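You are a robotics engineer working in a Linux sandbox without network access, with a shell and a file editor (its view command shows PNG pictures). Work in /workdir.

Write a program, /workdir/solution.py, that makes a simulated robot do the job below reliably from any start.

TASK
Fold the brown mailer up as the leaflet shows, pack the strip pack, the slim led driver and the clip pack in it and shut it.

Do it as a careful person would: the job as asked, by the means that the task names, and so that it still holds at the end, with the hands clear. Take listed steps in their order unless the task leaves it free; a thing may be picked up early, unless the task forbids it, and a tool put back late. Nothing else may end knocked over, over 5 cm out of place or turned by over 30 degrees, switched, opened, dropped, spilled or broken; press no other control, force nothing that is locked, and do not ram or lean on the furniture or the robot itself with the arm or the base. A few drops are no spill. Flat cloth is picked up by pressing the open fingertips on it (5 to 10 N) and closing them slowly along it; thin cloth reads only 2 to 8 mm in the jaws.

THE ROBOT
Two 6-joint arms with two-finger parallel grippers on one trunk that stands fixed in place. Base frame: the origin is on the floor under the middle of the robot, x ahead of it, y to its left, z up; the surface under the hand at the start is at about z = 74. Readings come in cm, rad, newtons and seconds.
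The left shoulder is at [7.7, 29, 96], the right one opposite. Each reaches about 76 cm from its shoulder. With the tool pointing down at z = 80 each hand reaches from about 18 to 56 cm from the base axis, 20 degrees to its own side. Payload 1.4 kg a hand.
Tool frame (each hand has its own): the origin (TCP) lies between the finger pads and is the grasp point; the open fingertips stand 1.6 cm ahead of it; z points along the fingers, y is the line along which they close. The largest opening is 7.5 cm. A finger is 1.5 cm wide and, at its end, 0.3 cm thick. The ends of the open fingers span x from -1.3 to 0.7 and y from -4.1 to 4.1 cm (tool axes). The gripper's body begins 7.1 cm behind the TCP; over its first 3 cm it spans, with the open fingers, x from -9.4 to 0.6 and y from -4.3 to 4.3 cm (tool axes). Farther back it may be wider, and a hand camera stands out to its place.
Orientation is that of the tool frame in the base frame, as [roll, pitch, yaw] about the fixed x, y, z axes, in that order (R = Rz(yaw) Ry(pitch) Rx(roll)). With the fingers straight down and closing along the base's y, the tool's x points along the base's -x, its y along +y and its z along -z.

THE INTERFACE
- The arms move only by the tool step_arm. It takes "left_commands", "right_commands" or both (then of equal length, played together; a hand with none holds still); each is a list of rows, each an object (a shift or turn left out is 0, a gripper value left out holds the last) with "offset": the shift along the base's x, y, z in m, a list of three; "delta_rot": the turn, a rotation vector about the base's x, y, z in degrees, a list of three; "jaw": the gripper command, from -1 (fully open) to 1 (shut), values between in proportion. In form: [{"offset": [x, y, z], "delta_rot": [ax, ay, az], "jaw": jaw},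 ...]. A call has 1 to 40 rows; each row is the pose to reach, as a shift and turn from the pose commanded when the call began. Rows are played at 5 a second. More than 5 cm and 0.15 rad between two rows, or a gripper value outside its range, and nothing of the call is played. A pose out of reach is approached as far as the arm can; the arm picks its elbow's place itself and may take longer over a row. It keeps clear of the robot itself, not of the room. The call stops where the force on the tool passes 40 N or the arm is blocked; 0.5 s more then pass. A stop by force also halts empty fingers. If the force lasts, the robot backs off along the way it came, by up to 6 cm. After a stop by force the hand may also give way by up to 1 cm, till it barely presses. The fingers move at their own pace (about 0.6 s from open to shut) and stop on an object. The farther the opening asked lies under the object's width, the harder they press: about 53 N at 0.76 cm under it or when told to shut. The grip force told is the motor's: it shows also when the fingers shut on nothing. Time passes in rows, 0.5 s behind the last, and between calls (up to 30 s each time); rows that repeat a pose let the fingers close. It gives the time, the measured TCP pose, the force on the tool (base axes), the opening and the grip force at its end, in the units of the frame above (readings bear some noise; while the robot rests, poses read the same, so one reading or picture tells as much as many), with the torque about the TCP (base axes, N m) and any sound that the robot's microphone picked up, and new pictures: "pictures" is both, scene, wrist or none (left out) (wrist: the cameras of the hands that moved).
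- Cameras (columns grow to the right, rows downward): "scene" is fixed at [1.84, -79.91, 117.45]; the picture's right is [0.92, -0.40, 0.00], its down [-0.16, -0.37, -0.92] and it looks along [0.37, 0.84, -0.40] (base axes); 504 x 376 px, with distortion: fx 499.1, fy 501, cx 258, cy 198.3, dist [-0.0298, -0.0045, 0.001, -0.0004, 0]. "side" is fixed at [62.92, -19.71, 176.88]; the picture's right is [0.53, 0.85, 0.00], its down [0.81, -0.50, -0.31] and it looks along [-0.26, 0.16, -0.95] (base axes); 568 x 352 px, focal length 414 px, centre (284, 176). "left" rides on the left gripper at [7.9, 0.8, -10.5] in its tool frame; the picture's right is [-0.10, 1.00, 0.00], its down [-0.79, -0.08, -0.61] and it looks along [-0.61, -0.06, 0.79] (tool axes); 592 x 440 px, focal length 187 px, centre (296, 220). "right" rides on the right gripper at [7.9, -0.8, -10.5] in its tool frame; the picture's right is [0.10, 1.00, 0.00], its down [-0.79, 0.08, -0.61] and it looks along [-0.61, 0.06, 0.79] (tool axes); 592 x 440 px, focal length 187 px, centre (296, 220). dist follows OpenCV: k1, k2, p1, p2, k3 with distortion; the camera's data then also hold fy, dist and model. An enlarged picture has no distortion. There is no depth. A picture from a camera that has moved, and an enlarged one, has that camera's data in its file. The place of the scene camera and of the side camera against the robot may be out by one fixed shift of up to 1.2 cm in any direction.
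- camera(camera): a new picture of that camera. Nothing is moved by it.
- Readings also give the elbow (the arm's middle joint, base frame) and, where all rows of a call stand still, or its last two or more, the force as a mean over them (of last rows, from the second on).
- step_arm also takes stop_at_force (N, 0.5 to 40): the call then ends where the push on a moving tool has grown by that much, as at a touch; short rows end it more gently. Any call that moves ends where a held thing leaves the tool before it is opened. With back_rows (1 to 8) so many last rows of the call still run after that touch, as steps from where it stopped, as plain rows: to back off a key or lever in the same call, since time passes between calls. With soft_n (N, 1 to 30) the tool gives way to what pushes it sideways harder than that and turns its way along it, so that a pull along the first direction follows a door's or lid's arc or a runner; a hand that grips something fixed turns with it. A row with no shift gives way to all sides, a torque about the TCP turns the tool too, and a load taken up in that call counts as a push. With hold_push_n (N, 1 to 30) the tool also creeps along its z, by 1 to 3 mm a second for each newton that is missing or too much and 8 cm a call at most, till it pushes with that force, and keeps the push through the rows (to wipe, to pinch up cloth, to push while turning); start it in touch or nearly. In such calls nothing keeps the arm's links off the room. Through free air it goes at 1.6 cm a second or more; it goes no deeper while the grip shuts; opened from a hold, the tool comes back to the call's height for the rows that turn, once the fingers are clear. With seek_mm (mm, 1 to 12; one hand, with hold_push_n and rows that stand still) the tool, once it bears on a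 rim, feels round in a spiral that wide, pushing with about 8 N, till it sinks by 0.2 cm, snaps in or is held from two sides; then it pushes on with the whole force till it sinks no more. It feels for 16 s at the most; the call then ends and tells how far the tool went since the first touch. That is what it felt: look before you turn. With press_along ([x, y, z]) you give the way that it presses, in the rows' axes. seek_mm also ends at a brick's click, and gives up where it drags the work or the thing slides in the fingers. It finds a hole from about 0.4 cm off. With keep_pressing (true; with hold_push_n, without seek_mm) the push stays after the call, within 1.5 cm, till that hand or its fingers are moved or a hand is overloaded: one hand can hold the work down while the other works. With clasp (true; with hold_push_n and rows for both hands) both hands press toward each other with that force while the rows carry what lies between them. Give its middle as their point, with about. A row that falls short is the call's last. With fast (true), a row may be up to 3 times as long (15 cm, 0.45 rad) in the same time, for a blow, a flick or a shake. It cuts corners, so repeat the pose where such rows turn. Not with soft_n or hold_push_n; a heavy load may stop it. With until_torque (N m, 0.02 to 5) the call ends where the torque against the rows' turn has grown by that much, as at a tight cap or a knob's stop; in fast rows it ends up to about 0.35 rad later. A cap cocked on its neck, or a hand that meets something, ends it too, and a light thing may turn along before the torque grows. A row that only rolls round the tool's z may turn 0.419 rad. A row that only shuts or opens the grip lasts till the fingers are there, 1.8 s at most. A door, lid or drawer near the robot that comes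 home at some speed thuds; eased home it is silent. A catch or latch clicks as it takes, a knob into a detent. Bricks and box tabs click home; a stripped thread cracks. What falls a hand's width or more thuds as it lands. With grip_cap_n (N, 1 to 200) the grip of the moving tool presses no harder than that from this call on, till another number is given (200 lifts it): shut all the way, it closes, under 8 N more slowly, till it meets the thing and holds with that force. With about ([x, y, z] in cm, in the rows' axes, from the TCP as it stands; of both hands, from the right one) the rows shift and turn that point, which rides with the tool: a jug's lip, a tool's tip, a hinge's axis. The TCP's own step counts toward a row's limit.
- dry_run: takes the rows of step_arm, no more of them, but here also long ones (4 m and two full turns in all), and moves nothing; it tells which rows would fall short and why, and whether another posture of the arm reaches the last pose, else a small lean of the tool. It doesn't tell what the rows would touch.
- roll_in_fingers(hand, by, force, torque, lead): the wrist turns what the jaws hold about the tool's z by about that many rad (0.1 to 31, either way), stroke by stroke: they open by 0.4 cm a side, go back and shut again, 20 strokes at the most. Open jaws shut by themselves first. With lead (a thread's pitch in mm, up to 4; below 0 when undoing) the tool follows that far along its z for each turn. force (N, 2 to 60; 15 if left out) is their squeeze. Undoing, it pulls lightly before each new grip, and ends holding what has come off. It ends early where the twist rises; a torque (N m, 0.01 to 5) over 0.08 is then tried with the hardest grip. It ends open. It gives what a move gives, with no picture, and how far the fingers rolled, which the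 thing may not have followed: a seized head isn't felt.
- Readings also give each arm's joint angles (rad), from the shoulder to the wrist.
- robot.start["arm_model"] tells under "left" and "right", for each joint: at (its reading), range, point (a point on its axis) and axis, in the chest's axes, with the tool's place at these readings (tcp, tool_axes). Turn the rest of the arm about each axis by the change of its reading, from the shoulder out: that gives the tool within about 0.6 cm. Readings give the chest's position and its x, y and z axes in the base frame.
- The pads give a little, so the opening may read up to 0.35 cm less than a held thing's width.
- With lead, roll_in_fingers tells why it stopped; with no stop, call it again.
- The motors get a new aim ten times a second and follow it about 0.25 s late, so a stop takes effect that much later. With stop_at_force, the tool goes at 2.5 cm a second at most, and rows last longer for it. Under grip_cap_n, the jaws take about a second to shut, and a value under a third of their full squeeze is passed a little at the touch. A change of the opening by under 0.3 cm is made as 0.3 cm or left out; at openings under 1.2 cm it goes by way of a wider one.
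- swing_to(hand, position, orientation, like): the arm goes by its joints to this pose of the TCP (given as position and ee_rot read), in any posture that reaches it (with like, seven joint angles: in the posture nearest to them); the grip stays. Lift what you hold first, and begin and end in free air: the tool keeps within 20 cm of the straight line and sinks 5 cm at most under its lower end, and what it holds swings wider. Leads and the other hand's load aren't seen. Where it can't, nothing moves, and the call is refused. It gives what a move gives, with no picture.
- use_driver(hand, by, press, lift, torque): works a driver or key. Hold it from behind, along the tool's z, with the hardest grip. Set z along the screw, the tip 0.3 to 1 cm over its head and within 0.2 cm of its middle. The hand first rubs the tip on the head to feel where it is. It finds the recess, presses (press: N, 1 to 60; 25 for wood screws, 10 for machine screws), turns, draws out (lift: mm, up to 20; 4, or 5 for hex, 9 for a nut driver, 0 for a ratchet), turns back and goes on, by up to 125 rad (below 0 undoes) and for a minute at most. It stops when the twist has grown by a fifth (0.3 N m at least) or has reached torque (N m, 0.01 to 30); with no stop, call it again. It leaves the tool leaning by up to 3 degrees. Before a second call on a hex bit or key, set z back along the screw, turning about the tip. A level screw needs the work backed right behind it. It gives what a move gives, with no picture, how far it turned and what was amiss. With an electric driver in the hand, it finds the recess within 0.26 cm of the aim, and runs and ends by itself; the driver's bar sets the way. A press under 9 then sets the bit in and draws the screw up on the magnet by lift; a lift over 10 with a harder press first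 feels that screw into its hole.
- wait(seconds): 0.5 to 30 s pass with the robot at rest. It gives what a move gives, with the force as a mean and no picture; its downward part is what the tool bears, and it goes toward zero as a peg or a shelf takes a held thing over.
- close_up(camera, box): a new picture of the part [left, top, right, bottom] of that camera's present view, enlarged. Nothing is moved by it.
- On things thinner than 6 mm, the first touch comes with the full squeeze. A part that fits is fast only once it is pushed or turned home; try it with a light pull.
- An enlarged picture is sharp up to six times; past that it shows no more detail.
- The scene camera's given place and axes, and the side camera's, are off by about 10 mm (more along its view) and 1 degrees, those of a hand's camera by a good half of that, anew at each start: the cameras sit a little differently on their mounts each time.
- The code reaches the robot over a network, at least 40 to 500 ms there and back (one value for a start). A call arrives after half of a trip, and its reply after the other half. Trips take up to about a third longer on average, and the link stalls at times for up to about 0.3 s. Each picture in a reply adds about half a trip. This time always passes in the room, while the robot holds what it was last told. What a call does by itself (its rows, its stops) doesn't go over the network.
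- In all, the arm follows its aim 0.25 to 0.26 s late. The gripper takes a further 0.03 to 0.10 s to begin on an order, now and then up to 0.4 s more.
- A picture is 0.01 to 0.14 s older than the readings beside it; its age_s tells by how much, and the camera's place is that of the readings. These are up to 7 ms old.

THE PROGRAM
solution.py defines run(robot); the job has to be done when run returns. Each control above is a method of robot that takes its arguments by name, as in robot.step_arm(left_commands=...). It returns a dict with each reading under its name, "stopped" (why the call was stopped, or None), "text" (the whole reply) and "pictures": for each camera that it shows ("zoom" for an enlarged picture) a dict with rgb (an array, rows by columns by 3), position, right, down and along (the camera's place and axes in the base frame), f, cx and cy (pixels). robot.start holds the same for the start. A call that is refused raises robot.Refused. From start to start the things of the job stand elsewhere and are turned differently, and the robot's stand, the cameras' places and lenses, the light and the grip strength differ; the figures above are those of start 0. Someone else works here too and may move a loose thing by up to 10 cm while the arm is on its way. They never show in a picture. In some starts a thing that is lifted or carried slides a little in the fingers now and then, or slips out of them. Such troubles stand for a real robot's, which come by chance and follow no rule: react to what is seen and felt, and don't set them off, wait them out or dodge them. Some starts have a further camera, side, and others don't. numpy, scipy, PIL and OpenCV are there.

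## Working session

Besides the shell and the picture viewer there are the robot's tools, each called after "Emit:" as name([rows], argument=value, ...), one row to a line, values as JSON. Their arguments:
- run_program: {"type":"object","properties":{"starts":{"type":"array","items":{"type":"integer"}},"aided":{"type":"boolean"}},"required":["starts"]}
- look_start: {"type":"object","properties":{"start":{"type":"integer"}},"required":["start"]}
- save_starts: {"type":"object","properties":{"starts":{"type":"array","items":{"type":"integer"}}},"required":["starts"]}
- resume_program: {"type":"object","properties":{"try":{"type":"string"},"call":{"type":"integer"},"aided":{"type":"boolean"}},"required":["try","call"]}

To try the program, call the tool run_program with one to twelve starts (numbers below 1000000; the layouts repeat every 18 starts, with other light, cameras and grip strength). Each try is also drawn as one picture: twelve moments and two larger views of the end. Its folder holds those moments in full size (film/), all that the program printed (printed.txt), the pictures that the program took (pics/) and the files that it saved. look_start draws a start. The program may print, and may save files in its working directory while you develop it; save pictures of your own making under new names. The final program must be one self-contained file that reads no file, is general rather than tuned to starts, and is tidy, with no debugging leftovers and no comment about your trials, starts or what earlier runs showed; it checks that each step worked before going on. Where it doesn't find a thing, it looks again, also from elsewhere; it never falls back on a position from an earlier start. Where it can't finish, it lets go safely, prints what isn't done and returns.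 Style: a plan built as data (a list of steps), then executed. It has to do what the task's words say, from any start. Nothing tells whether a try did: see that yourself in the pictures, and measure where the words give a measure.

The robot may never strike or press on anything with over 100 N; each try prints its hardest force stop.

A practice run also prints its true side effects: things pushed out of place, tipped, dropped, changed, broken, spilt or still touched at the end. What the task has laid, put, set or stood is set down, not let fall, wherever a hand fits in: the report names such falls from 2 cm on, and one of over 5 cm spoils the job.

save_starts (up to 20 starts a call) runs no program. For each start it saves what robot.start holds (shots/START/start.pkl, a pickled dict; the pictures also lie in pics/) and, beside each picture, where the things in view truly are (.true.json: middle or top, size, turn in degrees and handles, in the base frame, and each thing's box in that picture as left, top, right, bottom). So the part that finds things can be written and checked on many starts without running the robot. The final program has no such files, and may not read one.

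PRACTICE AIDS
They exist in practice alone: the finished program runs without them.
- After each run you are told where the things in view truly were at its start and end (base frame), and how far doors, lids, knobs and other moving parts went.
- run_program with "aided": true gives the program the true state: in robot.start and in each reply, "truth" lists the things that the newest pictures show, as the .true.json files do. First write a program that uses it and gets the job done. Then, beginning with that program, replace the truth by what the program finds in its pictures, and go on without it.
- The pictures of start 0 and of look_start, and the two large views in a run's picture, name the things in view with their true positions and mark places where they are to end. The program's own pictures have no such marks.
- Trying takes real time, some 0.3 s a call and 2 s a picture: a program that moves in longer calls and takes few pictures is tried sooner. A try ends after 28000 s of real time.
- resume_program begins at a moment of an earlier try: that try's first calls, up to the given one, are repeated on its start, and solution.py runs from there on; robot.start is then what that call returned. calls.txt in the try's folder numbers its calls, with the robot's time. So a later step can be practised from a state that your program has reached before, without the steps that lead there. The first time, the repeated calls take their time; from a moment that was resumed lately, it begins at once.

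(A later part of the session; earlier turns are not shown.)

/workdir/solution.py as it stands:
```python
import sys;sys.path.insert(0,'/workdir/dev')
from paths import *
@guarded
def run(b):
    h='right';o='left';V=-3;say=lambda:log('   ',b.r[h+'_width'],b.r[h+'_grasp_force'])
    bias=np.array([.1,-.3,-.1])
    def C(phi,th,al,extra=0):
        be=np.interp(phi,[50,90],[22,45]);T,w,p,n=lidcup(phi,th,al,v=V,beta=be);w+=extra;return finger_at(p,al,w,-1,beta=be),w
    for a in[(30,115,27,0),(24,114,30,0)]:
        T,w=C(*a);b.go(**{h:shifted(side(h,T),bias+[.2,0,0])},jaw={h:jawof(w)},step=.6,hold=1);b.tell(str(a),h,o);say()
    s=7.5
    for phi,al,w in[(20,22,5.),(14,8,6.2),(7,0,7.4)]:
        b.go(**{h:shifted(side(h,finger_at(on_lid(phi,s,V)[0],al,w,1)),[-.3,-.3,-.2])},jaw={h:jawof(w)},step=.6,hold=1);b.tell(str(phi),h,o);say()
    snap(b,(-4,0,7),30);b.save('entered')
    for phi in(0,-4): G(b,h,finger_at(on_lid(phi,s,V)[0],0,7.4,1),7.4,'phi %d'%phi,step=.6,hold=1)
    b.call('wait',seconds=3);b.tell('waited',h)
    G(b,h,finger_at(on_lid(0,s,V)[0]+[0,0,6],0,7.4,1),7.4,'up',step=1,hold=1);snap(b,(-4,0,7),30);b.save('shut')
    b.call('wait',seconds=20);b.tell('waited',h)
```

```bash
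cd /workdir && ls -la . src dev tmp | head -150 && wc -l src/*.py && cat build.py
```

```text
.:
total 68
drwxr-xr-x 10 agent agent 4096 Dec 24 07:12 .
drwxr-xr-x 22 root  root  4096 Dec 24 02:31 ..
-rwxr-xr-x  1 agent agent  132 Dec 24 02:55 L
-rwxr-xr-x  1 agent agent  471 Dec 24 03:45 P
-rwxr-xr-x  1 agent agent  407 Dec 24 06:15 TR
-rw-r--r--  1 agent agent  520 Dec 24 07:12 build.py
drwxr-xr-x  3 agent agent 4096 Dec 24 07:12 dev
drwxr-xr-x  2 agent agent 4096 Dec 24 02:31 pics
drwxr-xr-x 71 agent agent 4096 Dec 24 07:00 runs
drwxr-xr-x 20 agent agent 4096 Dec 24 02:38 shots
-rw-r--r--  1 agent agent 1088 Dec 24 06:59 solution.py
drwxr-xr-x  2 agent agent 4096 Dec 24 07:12 src
drwxr-xr-x  3 agent agent 4096 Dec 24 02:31 start0
drwxr-xr-x  2 agent agent 4096 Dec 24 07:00 states
drwxr-xr-x  2 agent agent 4096 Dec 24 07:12 tmp

dev:
total 156
drwxr-xr-x  3 agent agent  4096 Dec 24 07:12 .
drwxr-xr-x 10 agent agent  4096 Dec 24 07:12 ..
drwxr-xr-x  2 agent agent  4096 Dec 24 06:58 __pycache__
-rw-r--r--  1 agent agent  2900 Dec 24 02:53 calib.py
-rw-r--r--  1 agent agent  7123 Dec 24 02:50 card.py
-rw-r--r--  1 agent agent  4279 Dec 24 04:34 clear.py
-rw-r--r--  1 agent agent  2785 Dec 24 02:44 kin.py
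-rw-r--r--  1 agent agent   352 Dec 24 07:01 lastdefs.py
-rw-r--r--  1 agent agent 70470 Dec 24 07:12 main.py
-rw-r--r--  1 agent agent  1593 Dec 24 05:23 mock.py
-rw-r--r--  1 agent agent  5435 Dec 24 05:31 mot.py
-rw-r--r--  1 agent agent 19321 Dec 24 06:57 paths.py
-rw-r--r--  1 agent agent  8407 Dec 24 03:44 rig.py

src:
total 92
drwxr-xr-x  2 agent agent  4096 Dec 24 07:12 .
drwxr-xr-x 10 agent agent  4096 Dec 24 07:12 ..
-rw-r--r--  1 agent agent  7467 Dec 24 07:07 a_geometry.py
-rw-r--r--  1 agent agent  2773 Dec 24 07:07 b_mailer.py
-rw-r--r--  1 agent agent 15384 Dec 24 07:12 c_vision.py
-rw-r--r--  1 agent agent  7658 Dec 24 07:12 d_job.py
-rw-r--r--  1 agent agent  3575 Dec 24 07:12 d_setup.py
-rw-r--r--  1 agent agent  6023 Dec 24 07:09 e_poses.py
-rw-r--r--  1 agent agent 13803 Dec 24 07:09 f_fold.py
-rw-r--r--  1 agent agent  7481 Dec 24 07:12 g_pack.py
-rw-r--r--  1 agent agent  4722 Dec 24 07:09 h_shut.py
-rw-r--r--  1 agent agent  1584 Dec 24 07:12 i_plan.py

tmp:
total 9216
drwxr-xr-x  2 agent agent    4096 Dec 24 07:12 .
drwxr-xr-x 10 agent agent    4096 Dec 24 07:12 ..
-rw-r--r--  1 agent agent 1061109 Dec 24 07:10 a.png
-rw-r--r--  1 agent agent 4585149 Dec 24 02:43 b.png
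-rw-r--r--  1 agent agent 2492555 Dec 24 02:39 c.png
-rw-r--r--  1 agent agent     855 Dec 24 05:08 c1.py
-rw-r--r--  1 agent agent  861178 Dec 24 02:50 cal1.pkl
-rw-r--r--  1 agent agent     771 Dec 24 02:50 cal1.py
-rw-r--r--  1 agent agent    1846 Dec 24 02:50 cal2.py
-rw-r--r--  1 agent agent    1868 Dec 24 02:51 cal3.py
-rw-r--r--  1 agent agent    1268 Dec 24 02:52 cal4.py
-rw-r--r--  1 agent agent     821 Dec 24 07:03 items.pkl
-rw-r--r--  1 agent agent    1332 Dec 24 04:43 k.py
-rw-r--r--  1 agent agent    1164 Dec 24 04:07 lay.pkl
-rw-r--r--  1 agent agent     783 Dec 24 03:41 layouts.py
-rw-r--r--  1 agent agent     347 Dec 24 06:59 log.txt
-rw-r--r--  1 agent agent     448 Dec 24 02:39 mont.py
-rw-r--r--  1 agent agent     487 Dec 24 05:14 o2
-rw-r--r--  1 agent agent    1280 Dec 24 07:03 q1.py
-rw-r--r--  1 agent agent    1329 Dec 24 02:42 rect.py
-rw-r--r--  1 agent agent     560 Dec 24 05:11 s1.py
-rw-r--r--  1 agent agent     694 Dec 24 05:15 s2.py
-rw-r--r--  1 agent agent     805 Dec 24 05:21 s3.py
-rw-r--r--  1 agent agent     596 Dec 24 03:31 stiff.py
-rw-r--r--  1 agent agent     646 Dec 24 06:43 t.py
-rw-r--r--  1 agent agent    1062 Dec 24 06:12 t1.py
-rw-r--r--  1 agent agent     772 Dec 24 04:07 t2.py
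-rw-r--r--  1 agent agent     866 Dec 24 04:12 t3.py
-rw-r--r--  1 agent agent     876 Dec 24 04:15 t4.py
-rw-r--r--  1 agent agent     982 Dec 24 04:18 t5.py
-rw-r--r--  1 agent agent     686 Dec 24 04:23 t6.py
-rw-r--r--  1 agent agent     473 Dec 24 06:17 tr2.py
-rw-r--r--  1 agent agent  299256 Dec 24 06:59 trace.pkl
-rw-r--r--  1 agent agent     987 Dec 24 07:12 v1.py
  209 src/a_geometry.py
   59 src/b_mailer.py
  278 src/c_vision.py
  158 src/d_job.py
   68 src/d_setup.py
  144 src/e_poses.py
  298 src/f_fold.py
  152 src/g_pack.py
   96 src/h_shut.py
   40 src/i_plan.py
 1502 total
"""python3 build.py [final] [KEY=value ...]: joins src/*.py into solution.py (with the dev harness unless final)"""
import glob,sys
src=''.join(open(f).read() for f in sorted(glob.glob('/workdir/src/*.py')))
open('/workdir/dev/main.py','w').write(src)
if 'final' in sys.argv: open('/workdir/solution.py','w').write(src)
elif 'only' not in sys.argv:
    opts=dict(a.split('=',1) for a in sys.argv[1:] if '=' in a)
    open('/workdir/solution.py','w').write(src+'\n\nOPT=%r\n'%opts+open('/workdir/dev/harness.py').read())
```

```bash
cd /workdir && cat src/a_geometry.py src/b_mailer.py
```

```text
"""Folds a roll-end mailer from its flat blank, packs three things in it and shuts it.

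Lengths are in cm and angles in degrees, joint angles and rotation vectors in rad. A pose is a
4 x 4 matrix. The mailer's frame lies on the table under the middle of its floor, with u toward
the lid, v to the left and z up. Poses and forces of the hands are written in that frame as for
the left hand, and are mirrored for the right one.
"""
import re

import cv2
import numpy as np
from scipy.optimize import least_squares
from scipy.spatial.transform import Rotation

TABLE = 74.0
SIDE = {'left': 1, 'right': -1}
OTHER = {'left': 'right', 'right': 'left'}
U, V, UP = np.eye(3)


class Trouble(Exception):
    """A step did not work."""


# ---------------------------------------------------------------------------------- geometry

def sin(degrees):
    return np.sin(np.radians(degrees))


def cos(degrees):
    return np.cos(np.radians(degrees))


def unit(vector):
    return np.asarray(vector, float) / np.linalg.norm(vector)


def rotation(vector):
    return cv2.Rodrigues(np.asarray(vector, float))[0]


def rotation_vector(matrix):
    return Rotation.from_matrix(matrix).as_rotvec()


def pose(position=(0, 0, 0), axes=np.eye(3)):
    result = np.eye(4)
    result[:3, :3], result[:3, 3] = axes, position
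    return result


def inverse(frame):
    return pose(-frame[:3, :3].T @ frame[:3, 3], frame[:3, :3].T)


def apply(frame, points):
    return np.asarray(points, float) @ frame[:3, :3].T + frame[:3, 3]


def hinge(point, axis, degrees):
    turn = rotation(np.radians(degrees) * np.asarray(axis, float))
    return pose(point - turn @ point, turn)


def twist(six):
    return pose(six[:3], rotation(six[3:6]))


def flat(x, y, yaw, z=TABLE):
    return pose([x, y, z], rotation(np.radians(yaw) * UP))


def yaw_of(frame):
    return np.degrees(np.arctan2(frame[1, 0], frame[0, 0]))


def shifted(frame, shift):
    return pose(frame[:3, 3] + shift, frame[:3, :3])


def backed(frame, distance):
    """The pose that lies back along the fingers."""
    return frame @ pose([0, 0, -distance])


def blend(first, last, share):
    turn = rotation(share * rotation_vector(last[:3, :3] @ first[:3, :3].T))
    return pose(first[:3, 3] + share * (last[:3, 3] - first[:3, 3]), turn @ first[:3, :3])


def mirrored(hand, frame):
    mirror = np.diag([1, SIDE[hand], 1, 1])
    return mirror @ frame @ mirror


def heading(azimuth):
    return np.array([cos(azimuth), sin(azimuth), 0])


def lean(azimuth, tilt):
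    """The direction that is tilted from straight down toward an azimuth."""
    return sin(tilt) * heading(azimuth) - cos(tilt) * UP


FINGER_END = (0.08, 0, 1.6)
TCP = (0, 0, 0)


def tool(point, along, camera_side, part=FINGER_END):
    """The tool pose that has the given part of the tool at the point."""
    z = unit(along)
    x = unit(camera_side - (camera_side @ z) * z)
    axes = np.stack([x, np.cross(z, x), z], 1)
    return pose(point - axes @ part, axes)


# -------------------------------------------------------------------------------------- arms

class Arm:
    """An arm's kinematics, with the errors that set its true poses apart from its readings."""

    LOW = np.array([-2.583, -1.535, 0.035, -1.535, 0.035, -2.059])
    HIGH = np.array([3.019, 2.059, 3.054, 1.535, 3.106, 2.059])
    SQUARE = np.array([0, 0, np.pi / 2, 0, np.pi / 2, 0])
    STIFFNESS = np.array([33000, 34000, 32000, 1500, 1400, 1050])  # N cm per rad
    # Spread of the errors: the arm's foot (6), its joints (6), its camera's mount (6).
    SPREAD = np.r_[1.5, 1, 0.6, [0.012] * 3, [0.015] * 3, [0.06] * 3, 0.6, 0.6, 0.9, [0.012] * 3]

    def __init__(self, hand, mount):
        self.sign = sign = SIDE[hand]
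        self.points = np.array([[x, 30 * sign, z] for x, z in (
            (6, 92), (8, 96), (8, 122.4), (32.5, 128.4), (39.9, 128.4), (43.43, 128.4))])
        self.axes = np.array([-sign * UP, V, V, V, sign * UP, -sign * U])
        self.stretched = tool([56.53, 30 * sign, 124], U, -UP, TCP)
        self.given_mount = mount
        self.set_errors(np.zeros(18))

    def set_errors(self, errors):
        self.errors = errors
        self.foot = pose(self.points[0]) @ twist(errors[:6]) @ pose(-self.points[0])
        self.mount = self.given_mount @ twist(errors[12:])

    def chain(self, joints):
        """The tool pose, and each joint's point and axis."""
        frame, points, axes = np.eye(4), [], []
        for point, axis, turn in zip(self.points, self.axes, joints - self.SQUARE):
            points.append(apply(frame, point))
            axes.append(frame[:3, :3] @ axis)
            frame = frame @ hinge(point, axis, np.degrees(turn))
        return frame @ self.stretched, np.array(points), np.array(axes)

    def joints(self, frame):
        """The joint angles for a tool pose, whatever their range."""
        x, z = frame[:3, 0], frame[:3, 2]
        wrist = frame[:3, 3] - 16.63 * z - 4.4 * x - [6, 30 * self.sign, 96]
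        azimuth = np.arctan2(wrist[1], wrist[0])
        out = heading(np.degrees(azimuth))
        yaw = np.arcsin(np.clip(z @ np.cross(UP, out), -1, 1))
        pitch = (np.arctan2(-z[2], z @ out) + 1.5) % (2 * np.pi) - 1.5
        reach, height = wrist @ out - 2 - 7.4 * np.cos(pitch), wrist[2] + 7.4 * np.sin(pitch)
        upper, fore, span = 26.4, np.hypot(24.5, 6), np.hypot(reach, height)
        if not 3 < span < upper + fore:
            raise Trouble('a place is out of reach')
        shoulder = np.arctan2(reach, height) - np.arccos(
            (upper ** 2 + span ** 2 - fore ** 2) / (2 * upper * span))
        elbow = np.pi + np.arctan2(6, 24.5) - np.arccos(
            (upper ** 2 + fore ** 2 - span ** 2) / (2 * upper * fore))
        unrolled = -np.sin(pitch) * out - np.cos(pitch) * UP
        roll = np.arctan2(np.cross(unrolled, x) @ z, unrolled @ x)
        return np.array([-self.sign * azimuth, shoulder, elbow, pitch - shoulder - elbow + np.pi / 2,
                         np.pi / 2 + self.sign * yaw, -self.sign * roll])

    def true_at(self, joints):
        return self.foot @ self.chain(joints + self.errors[6:12])[0]

    def true(self, read):
        return self.true_at(self.joints(read))

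    def joints_for(self, true):
        return self.joints(inverse(self.foot) @ true) - self.errors[6:12]

    def told(self, true):
        return self.chain(self.joints_for(true))[0]

    def margin(self, true):
        """How far the joints stay from their ends at a pose; below 0 it is out of reach."""
        try:
            joints = self.joints_for(true)
        except Trouble:
            return -1.0
        return np.minimum(joints - self.LOW, self.HIGH - joints).min()

    def sprung(self, frame, force, part):
        """The aim at which the soft joints make a part of the tool exert a force at this pose."""
        joints = self.joints(frame)
        _, points, axes = self.chain(joints)
        torques = np.cross(axes, apply(frame, part) - points) @ force
        return self.chain(joints + torques / self.STIFFNESS)[0]

    def between(self, first, last, share):
        """A pose on the straight way; wide turns follow the joints so as to stay in their range."""
        result = blend(first, last, share)
        if np.linalg.norm(rotation_vector(last[:3, :3] @ first[:3, :3].T)) > 1:
            joints = (1 - share) * self.joints(first) + share * self.joints(last)
            result[:3, :3] = self.chain(joints)[0][:3, :3]
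        return result


# ------------------------------------------------------------------------------- the mailer

CARD = 0.27  # thickness
BASE_U, BASE_V = 5.9, 9.84  # creases around the floor
EAR_V, WING_V = 9.49, 8.7
LID_U, TUCK_U = 12.66, 24.15
TOP_V, INNER_V = 16.53, 17.21


def cut_blank():
    """For each panel: its parent, a point and the axis of its crease, and its outline when flat."""
    def symmetric(half):
        return half + [(u, -v) for u, v in half[::-1]]

    ear = [(6.3, EAR_V), (6.3, 14.7), (6.65, 15.05), (10.9, 15.05), (12.25, 12.6), (12.45, EAR_V)]
    panels = {
        'base': (None, BASE_U * U, V, symmetric([(BASE_U, BASE_V), (-BASE_U, BASE_V)])),
        'front': ('base', -BASE_U * U, V, symmetric(
            [(-11.6, 0.01), (-11.73, 0.5), (-12.1, 0.9), (-12.65, 1.05), (-12.65, 9.6), (-BASE_U, 9.6)])),
        'back': ('base', BASE_U * U, -V, symmetric([(12.7, 9.6), (BASE_U, 9.6)])),
        'lid': ('back', LID_U * U, -V, symmetric([(24.2, 8.8), (LID_U, 8.8)])),
        'tuck': ('lid', TUCK_U * U, -V, symmetric(
            [(30.3, 6.1), (30.13, 6.95), (29.65, 7.65), (28.95, 8.13), (28.1, 8.3), (TUCK_U, 8.3)])),
    }
    for hand, sign in SIDE.items():
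        for name, parent, crease, outline in (
                ('front ear', 'front', EAR_V, [(-u, v) for u, v in ear]),
                ('back ear', 'back', EAR_V, ear),
                ('wing', 'lid', WING_V, [(13.05, WING_V), (13.15, 9.7), (13.55, 10.7), (14.2, 11.65),
                                         (15.15, 12.65), (16.4, 13.6), (17.9, 14.55), (21.55, 14.55),
                                         (23.55, WING_V)]),
                ('outer', 'base', BASE_V, [(6.08, BASE_V), (6.08, 16.62), (-6.08, 16.62), (-6.08, BASE_V)]),
                ('top', hand + ' outer', TOP_V, [(5.68, TOP_V), (5.66, INNER_V), (-5.66, INNER_V), (-5.68, TOP_V)]),
                ('inner', hand + ' top', INNER_V, [(5.66, INNER_V), (5.33, 23.83), (-5.33, 23.83), (-5.66, INNER_V)])):
            panels[f'{hand} {name}'] = (parent, sign * crease * V, sign * U, [(u, sign * v) for u, v in outline])
    return {name: (*rest, np.array(outline)) for name, (*rest, outline) in panels.items()}


PANELS = cut_blank()


def panel(name, angles):
    """The pose of a panel's middle plane. The angle 'base' tips the floor up about the back crease."""
    if name is None:
        return pose(CARD / 2 * UP)
    parent, point, axis, _ = PANELS[name]
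    return panel(parent, angles) @ hinge(point, axis, angles.get(name, 0))


def spring_back(most):
    """The angle at which a crease comes to rest after it was bent so far."""
    return 0.58 * most - 8


def crease_force(angle, length, lever):
    """The force that bends a crease further."""
    return 0.047 * length * (0.42 * angle + 27) / lever
```

```bash
cd /workdir && cat src/c_vision.py
```

```text
# ----------------------------------------------------------------------------------- seeing

CARD_HUE = 0.24
FINGER_CORNER = (0.42, 0.16, 1.6)  # the corner of a fingertip that the hand's camera sees foremost


class View:
    """A picture of a hand's camera, with its colours balanced on the grey gripper."""

    def __init__(self, picture):
        left, _, right = np.linalg.svd(np.stack([picture['right'], picture['down'], picture['along']], 1))
        self.pose = pose(picture['position'], left @ right)
        self.focus, self.centre = picture['f'], np.array([picture['cx'], picture['cy']]) - 0.5
        rgb = picture['rgb'].astype(np.float32)
        column = int(self.centre[0])
        grey = rgb[-35:, column - 25:column + 25].mean((0, 1))
        self.rgb = rgb * (grey.mean() / grey)
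        self.light = self.rgb.mean(2)
        self.warmth = self.rgb[..., 0] - self.rgb[..., 2]
        self.hue = self.warmth / (self.light + 8)
        self.gripper = np.zeros_like(self.light)

    def pixels(self, points, camera=None):
        seen = apply(inverse(self.pose if camera is None else camera), points)
        return self.focus * seen[..., :2] / np.maximum(seen[..., 2:], 0.5) + self.centre

    def on_level(self, pixels, height):
        rays = np.c_[(pixels - self.centre) / self.focus, np.ones(len(pixels))] @ self.pose[:3, :3].T
        return self.pose[:3, 3] + rays * ((height - self.pose[2, 3]) / np.minimum(rays[:, 2:], -0.05))

    def mark_gripper(self, hand_pose, width):
        """Notes which pixels the hand itself covers."""
        parts = [[(x, y, z) for x in (-9.6, 0.9) for y in (-4.7, 4.7) for z in (-6.2, -13)]]
        for sign in (-1, 1):
            parts.append([(x, sign * (width / 2 + y), z) for x, thick, z in (
                (-0.6, 0.4, 1.8), (0.8, 0.4, 1.8), (-9.6, 2.7, -5), (0.8, 2.7, -5), (0.8, 2.7, -6.6))
                for y in (-0.1, thick)])
        for part in parts:
            corners = self.pixels(apply(hand_pose, part)).round().astype(np.int32)
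            cv2.fillConvexPoly(self.gripper, cv2.convexHull(corners), 1)


def sample(image, pixels):
    """An image's values at a table of pixel positions; not a number outside of it."""
    pixels = pixels.astype(np.float32)
    return cv2.remap(image, pixels[..., 0], pixels[..., 1], cv2.INTER_LINEAR, borderValue=np.nan)


def draw_blank():
    """A map of the flat blank at 10 cells a cm: the number of the panel, or -1."""
    chart = np.full((700, 700), -1, np.int32)
    for number, (*_, outline) in enumerate(PANELS.values()):
        cv2.fillPoly(chart, [(outline[:, ::-1] * 10 + 350).round().astype(np.int32)], number)
    return chart


def trace_outlines():
    """Points half a cm apart round each panel: the panel's number, the point, the way out."""
    rows = []
    for number, (*_, outline) in enumerate(PANELS.values()):
        sense = np.sign(cv2.contourArea(outline.astype(np.float32), True))
        for start, end in zip(outline, np.roll(outline, -1, 0)):
            count, along = round(2 * np.linalg.norm(end - start)), unit(end - start)
            rows += [[number, *(start + (end - start) * (k + 0.5) / count), 0, sense * along[1], -sense * along[0], 0]
                     for k in range(count)]
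    rows = np.array(rows)
    return rows[:, 0].astype(int), rows[:, 1:4], rows[:, 4:]


BLANK = draw_blank()
EDGE_PANEL, EDGE_POINT, EDGE_OUT = trace_outlines()
# For each crease, the edge points that turn with it.
TURNS_WITH = {name: EDGE_PANEL == number for number, name in enumerate(PANELS)}
for _name in reversed(PANELS):
    if PANELS[_name][0]:
        TURNS_WITH[PANELS[_name][0]] = TURNS_WITH[PANELS[_name][0]] | TURNS_WITH[_name]


def panel_at(points):
    cells = np.clip(np.round(points[..., :2] * 10 + 350), 0, 699).astype(int)
    return BLANK[cells[..., 0], cells[..., 1]]


def first_hit(frames, eye, points):
    """Where the rays from the eye first meet a panel, as a share of the way to their points."""
    start = np.einsum('pij,pi->pj', frames[:, :3, :3], eye - frames[:, :3, 3])[:, None]
    rays = (points - eye) @ frames[:, :3, :3]
    share = -start[..., 2] / np.where(np.abs(rays[..., 2]) < 1e-6, 1e-6, rays[..., 2])
    hit = (share > 0) & (panel_at(start + share[..., None] * rays) == np.arange(len(frames))[:, None])
    return np.where(hit, share, np.inf).min(0)


class Contour:
    """The edges of the mailer that a camera should see against the room."""

    def __init__(self, view, camera, frames):
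        eye, axes = camera[:3, 3], frames[EDGE_PANEL, :3, :3]
        points = np.einsum('nij,nj->ni', axes, EDGE_POINT) + frames[EDGE_PANEL, :3, 3]
        out, normal = np.einsum('nij,nj->ni', axes, EDGE_OUT), axes[..., 2]
        distance = np.linalg.norm(eye - points, axis=1)
        facing = np.sum((eye - points) * normal, 1) / distance
        across = np.cross(points - eye, np.cross(normal, out))
        across *= (np.sign(np.sum(across * out, 1)) / np.linalg.norm(across, axis=1))[:, None]
        seen = (np.abs(facing) > 0.15) & (apply(inverse(camera), points)[:, 2] > 2)
        seen &= first_hit(frames, eye, points - 0.2 * out) > 0.99
        for gap in (0.3, 0.7):
            seen &= np.isinf(first_hit(frames, eye, points + gap * across))
        points = points + CARD / 2 * np.sign(facing)[:, None] * normal
        pixels = view.pixels(points, camera)
        seen &= sample(view.gripper, pixels[None])[0] == 0
        self.index, self.points, self.pixels = np.nonzero(seen)[0], points[seen], pixels[seen]
        along = view.pixels(self.points + 0.01 * np.cross(normal, out)[seen], camera) - self.pixels
        self.normals = along[:, ::-1] * [1, -1] / np.linalg.norm(along, axis=1, keepdims=True)
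        outward = view.pixels(self.points + 0.01 * across[seen], camera) - self.pixels
        self.normals *= np.sign(np.sum(outward * self.normals, 1))[:, None]
        # How many pixels an edge moves outward for each cm that its point moves.
        slope = -np.sum(self.normals * (self.pixels - view.centre), 1)
        depth = apply(inverse(camera), self.points)[:, 2:]
        self.gradient = np.c_[view.focus * self.normals, slope] / depth @ camera[:3, :3].T

    def turning(self, point, axis):
        return np.sum(self.gradient * np.cross(axis, self.points - point), 1)

    def search(self, view, reach):
        """How far outward the card ends in the picture at each point; not a number where it doesn't."""
        steps = np.arange(-np.ceil(reach.max()) - 3, np.ceil(reach.max()) + 3.1, 0.5)
        line = self.pixels[:, None] + steps[:, None] * self.normals[:, None]
        warmth, light, hue, gripper = (sample(image, line) for image in (view.warmth, view.light, view.hue, view.gripper))
        inner, outer, steps = np.s_[:, :-12], np.s_[:, 12:], steps[6:-6]
        fits = (hue[inner] > CARD_HUE) & (hue[outer] < hue[inner] - 0.17) & (light[outer] > 0.4 * light[inner])
        fits &= (gripper[outer] == 0) & (np.abs(steps) <= reach[:, None])
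        drop = np.nan_to_num(warmth[:, 4:-8] - warmth[:, 8:-4])
        best = np.clip((fits * drop * np.exp(-0.5 * (steps / reach[:, None]) ** 2)).argmax(1), 1, len(steps) - 2)
        before, peak, after = (drop[np.arange(len(best)), best + k] for k in (-1, 0, 1))
        fine = np.clip(0.5 * (before - after) / np.minimum(before - 2 * peak + after, -1e-6), -0.5, 0.5)
        return np.where(fits[np.arange(len(best)), best] & (peak > 7), steps[best] + fine / 2, np.nan)


class Fit:
    """The mailer's place and angles, and the cameras' poses, that bring its edges onto the pictures'."""

    def __init__(self, views, place, angles, doubts, shift, camera_doubt=(0.1, 0.004)):
        self.views, self.start = views, (place, angles)
        self.spread = np.r_[shift, shift, 3 * shift, [doubts.get(name, 0.3 if name == 'base' else 1) for name in PANELS],
                            np.tile(np.repeat(camera_doubt, 3), len(views))]
        self.set_state(np.zeros(len(self.spread)))
        for narrowing in (1, 1, 0.6, 0.4, 0.25, 0.15, 0.08, 0.04, 0):
            self.improve(narrowing)

    def set_state(self, state):
        self.state = state
        self.place = self.start[0] @ flat(*state[:3], 0)
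        self.angles = {name: self.start[1][name] + change for name, change in zip(PANELS, state[3:])}
        self.cameras = [view.pose @ twist(six) for view, six in zip(self.views, state[3 + len(PANELS):].reshape(-1, 6))]

    def improve(self, narrowing):
        frames = np.array([self.place @ panel(name, self.angles) for name in PANELS])
        slopes, misses, reaches, self.contours = [np.zeros((0, len(self.state)))], [[]], [[]], []
        for number, (view, camera) in enumerate(zip(self.views, self.cameras)):
            contour = Contour(view, camera, frames)
            if not len(contour.index):
                continue
            slope = np.zeros((len(contour.index), len(self.state)))
            slope[:, :2] = contour.gradient @ self.start[0][:3, :2]
            slope[:, 2] = contour.turning(self.place[:3, 3], np.radians(UP))
            for column, (name, (_, point, axis, _)), frame in zip(slope.T[3:], PANELS.items(), frames):
                column[:] = TURNS_WITH[name][contour.index] * contour.turning(
                    apply(frame, point), np.radians(frame[:3, :3] @ axis))
            first = 3 + len(PANELS) + 6 * number
            slope[:, first:first + 3] = -contour.gradient @ camera[:3, :3]
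            slope[:, first + 3:first + 6] = -np.transpose([contour.turning(camera[:3, 3], axis) for axis in camera[:3, :3].T])
            reach = np.clip(2.5 * narrowing * np.linalg.norm(slope * self.spread, axis=1), 3, 45)
            contour.miss = contour.search(view, reach)
            found = np.isfinite(contour.miss)
            slopes.append(slope[found]), misses.append(contour.miss[found]), reaches.append(reach[found])
            self.contours.append(contour)
        slope, miss, reach = np.concatenate(slopes), np.concatenate(misses), np.concatenate(reaches)
        change = np.zeros(len(self.state))
        for _ in range(4):
            weight = 1 / (1 + (5 * (miss - slope @ change) / reach) ** 2) / (reach / 3) ** 2
            self.information = slope.T @ (slope * weight[:, None]) + np.diag(self.spread ** -2)
            change = np.linalg.solve(self.information, slope.T @ (weight * miss) - self.state / self.spread ** 2)
        self.set_state(self.state + change)
        self.matches = int(np.sum(np.abs(miss - slope @ change) < 1.2))
        self.support = self.matches / max(1, sum(len(contour.index) for contour in self.contours))


def fit_mailer(views, place, angles, doubts, shift):
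    fit = Fit(views, place, angles, doubts, shift)
    return fit.place, {**angles, **{name: fit.angles[name] for name in doubts}}


def find_blank(views):
    """The rough place of the flat blank, and how well it matches."""
    grid = np.stack(np.meshgrid(np.arange(-20, 100.0), np.arange(-70, 70.0), [TABLE], indexing='ij'), -1)[:, :, 0]
    chart = 0
    for view in views:
        pixels = view.pixels(grid)
        known = (sample(view.gripper, pixels) == 0) & (apply(inverse(view.pose), grid)[..., 2] > 2)
        chart = chart + known * np.where(sample(view.hue, pixels) > CARD_HUE, 1, -1).astype(np.float32)
    cells = np.stack(np.meshgrid(np.arange(-36, 37), np.arange(-36, 37), [0], indexing='ij'), -1)[:, :, 0]
    best = (-np.inf,)
    for yaw in range(-180, 180, 3):
        shape = (panel_at(apply(flat(0, 0, -yaw), cells)) >= 0).astype(np.float32)
        template = 2 * shape - cv2.dilate(shape, np.ones((9, 9)))
        _, score, _, (column, row) = cv2.minMaxLoc(cv2.matchTemplate(chart, template, cv2.TM_CCORR))
        best = max(best, (score / np.abs(template).sum() / len(views), *grid[row + 36, column + 36, :2], yaw))
    return flat(*best[1:]), best[0]


def find_fingertips(view, hand_pose, width):
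    """The pixels of both fingertips, or None if they don't stand out."""
    found = []
    for sign in (-1, 1):
        corner = np.add(FINGER_CORNER, width / 2 * V) * [1, sign, 1]
        tip, root = view.pixels(apply(hand_pose, [corner, corner + [0, 0.2 * sign, -2.5]]))
        along = (root - tip) / 100
        across = along[::-1] * [-1, 1]
        patch = tip + np.arange(-110, 176)[:, None, None] * along + np.arange(-110, 110)[:, None] * across
        image = sample(view.light, patch)
        dark, light = np.percentile(image[-48:], 8), np.median(image[:95])
        if not light > 1.6 * dark + 10:
            return None
        _, labels = cv2.connectedComponents((image < (dark + light) / 2).astype(np.uint8))
        rows, columns = np.nonzero(labels == np.bincount(labels[-1][labels[-1] > 0], minlength=1).argmax())
        near = (rows > rows.min() + 4) & (rows < rows.min() + 12)
        if rows.min() == 0 or not near.any():
            return None
        found.append(patch[rows.min(), round(columns[near].mean())])
    return np.array(found)


# Length, width, height; and which colour channel stands out on each.
THINGS = {'strip pack': ((12.2, 3.2, 1.6), 2), 'slim led driver': ((8.8, 3.8, 1.8), 1), 'clip pack': ((5.6, 4.2, 1.7), 0)}


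def corners_of(name, levels=(0, 1)):
    return np.array([(x, y, z) for x in (-0.5, 0.5) for y in (-0.5, 0.5) for z in levels]) * THINGS[name][0]


def find_thing(view, name, level=TABLE):
    """The pose of the middle of a thing's underside, or None if it isn't wholly in view."""
    size, channel = THINGS[name]
    rgb = cv2.GaussianBlur(view.rgb, (0, 0), 0.6)
    lead = (rgb[..., channel] - np.delete(rgb, channel, 2).max(2)) / (view.light + 15)
    coloured = lead > (0.4, 0.12, 0.17)[channel]
    ground = cv2.medianBlur(np.clip(view.light, 0, 255).astype(np.uint8), 151)
    white = (view.light > 0.5 * (ground + np.minimum(1.9 * ground, 250))) & (view.hue < CARD_HUE)
    count, labels = cv2.connectedComponents((coloured | white).astype(np.uint8))
    # The driver's sides look like the table, so that only its top counts.
    corners = corners_of(name, (1,) if channel == 1 else (0, 1))
    ways = np.array([heading(azimuth)[:2] for azimuth in range(0, 360, 15)])
    best, least = None, 0.22
    for label in np.nonzero(np.bincount(labels[coloured], minlength=count) > 12)[0]:
        pixels = np.argwhere(labels == label)[:, ::-1].astype(float)
        top = view.on_level(pixels, level + size[2])
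        middle, sides, yaw = cv2.minAreaRect(top[:, :2].astype(np.float32))
        if not (0.7 < max(sides) / size[0] < 1.7 and 0.7 < min(sides) / size[1] < 2.2):
            continue
        extent = (pixels @ ways.T).max(0) + 0.3
        scale = np.linalg.norm(top.mean(0) - view.pose[:3, 3]) / view.focus
        for turn in (0, 90):
            fit = least_squares(lambda at: (view.pixels(apply(flat(*at, level), corners)) @ ways.T).max(0) - extent,
                                [*middle, yaw + turn], x_scale=[1, 1, 10], loss='soft_l1')
            miss = scale * np.sqrt(np.mean(fit.fun ** 2))
            if miss < least:
                best, least = flat(*fit.x, level), miss
    return best


def is_bare_table(view, points):
    pixels = view.pixels(points)[None]
    light, colour = sample(view.light, pixels)[0], np.ptp(sample(view.rgb, pixels)[0], axis=1)
    usual = np.median(light)
    bare = (np.abs(light - usual) < 0.3 * usual) & (colour < 0.2 * usual) & (sample(view.gripper, pixels)[0] == 0)
    return bare.mean() > 0.99
```

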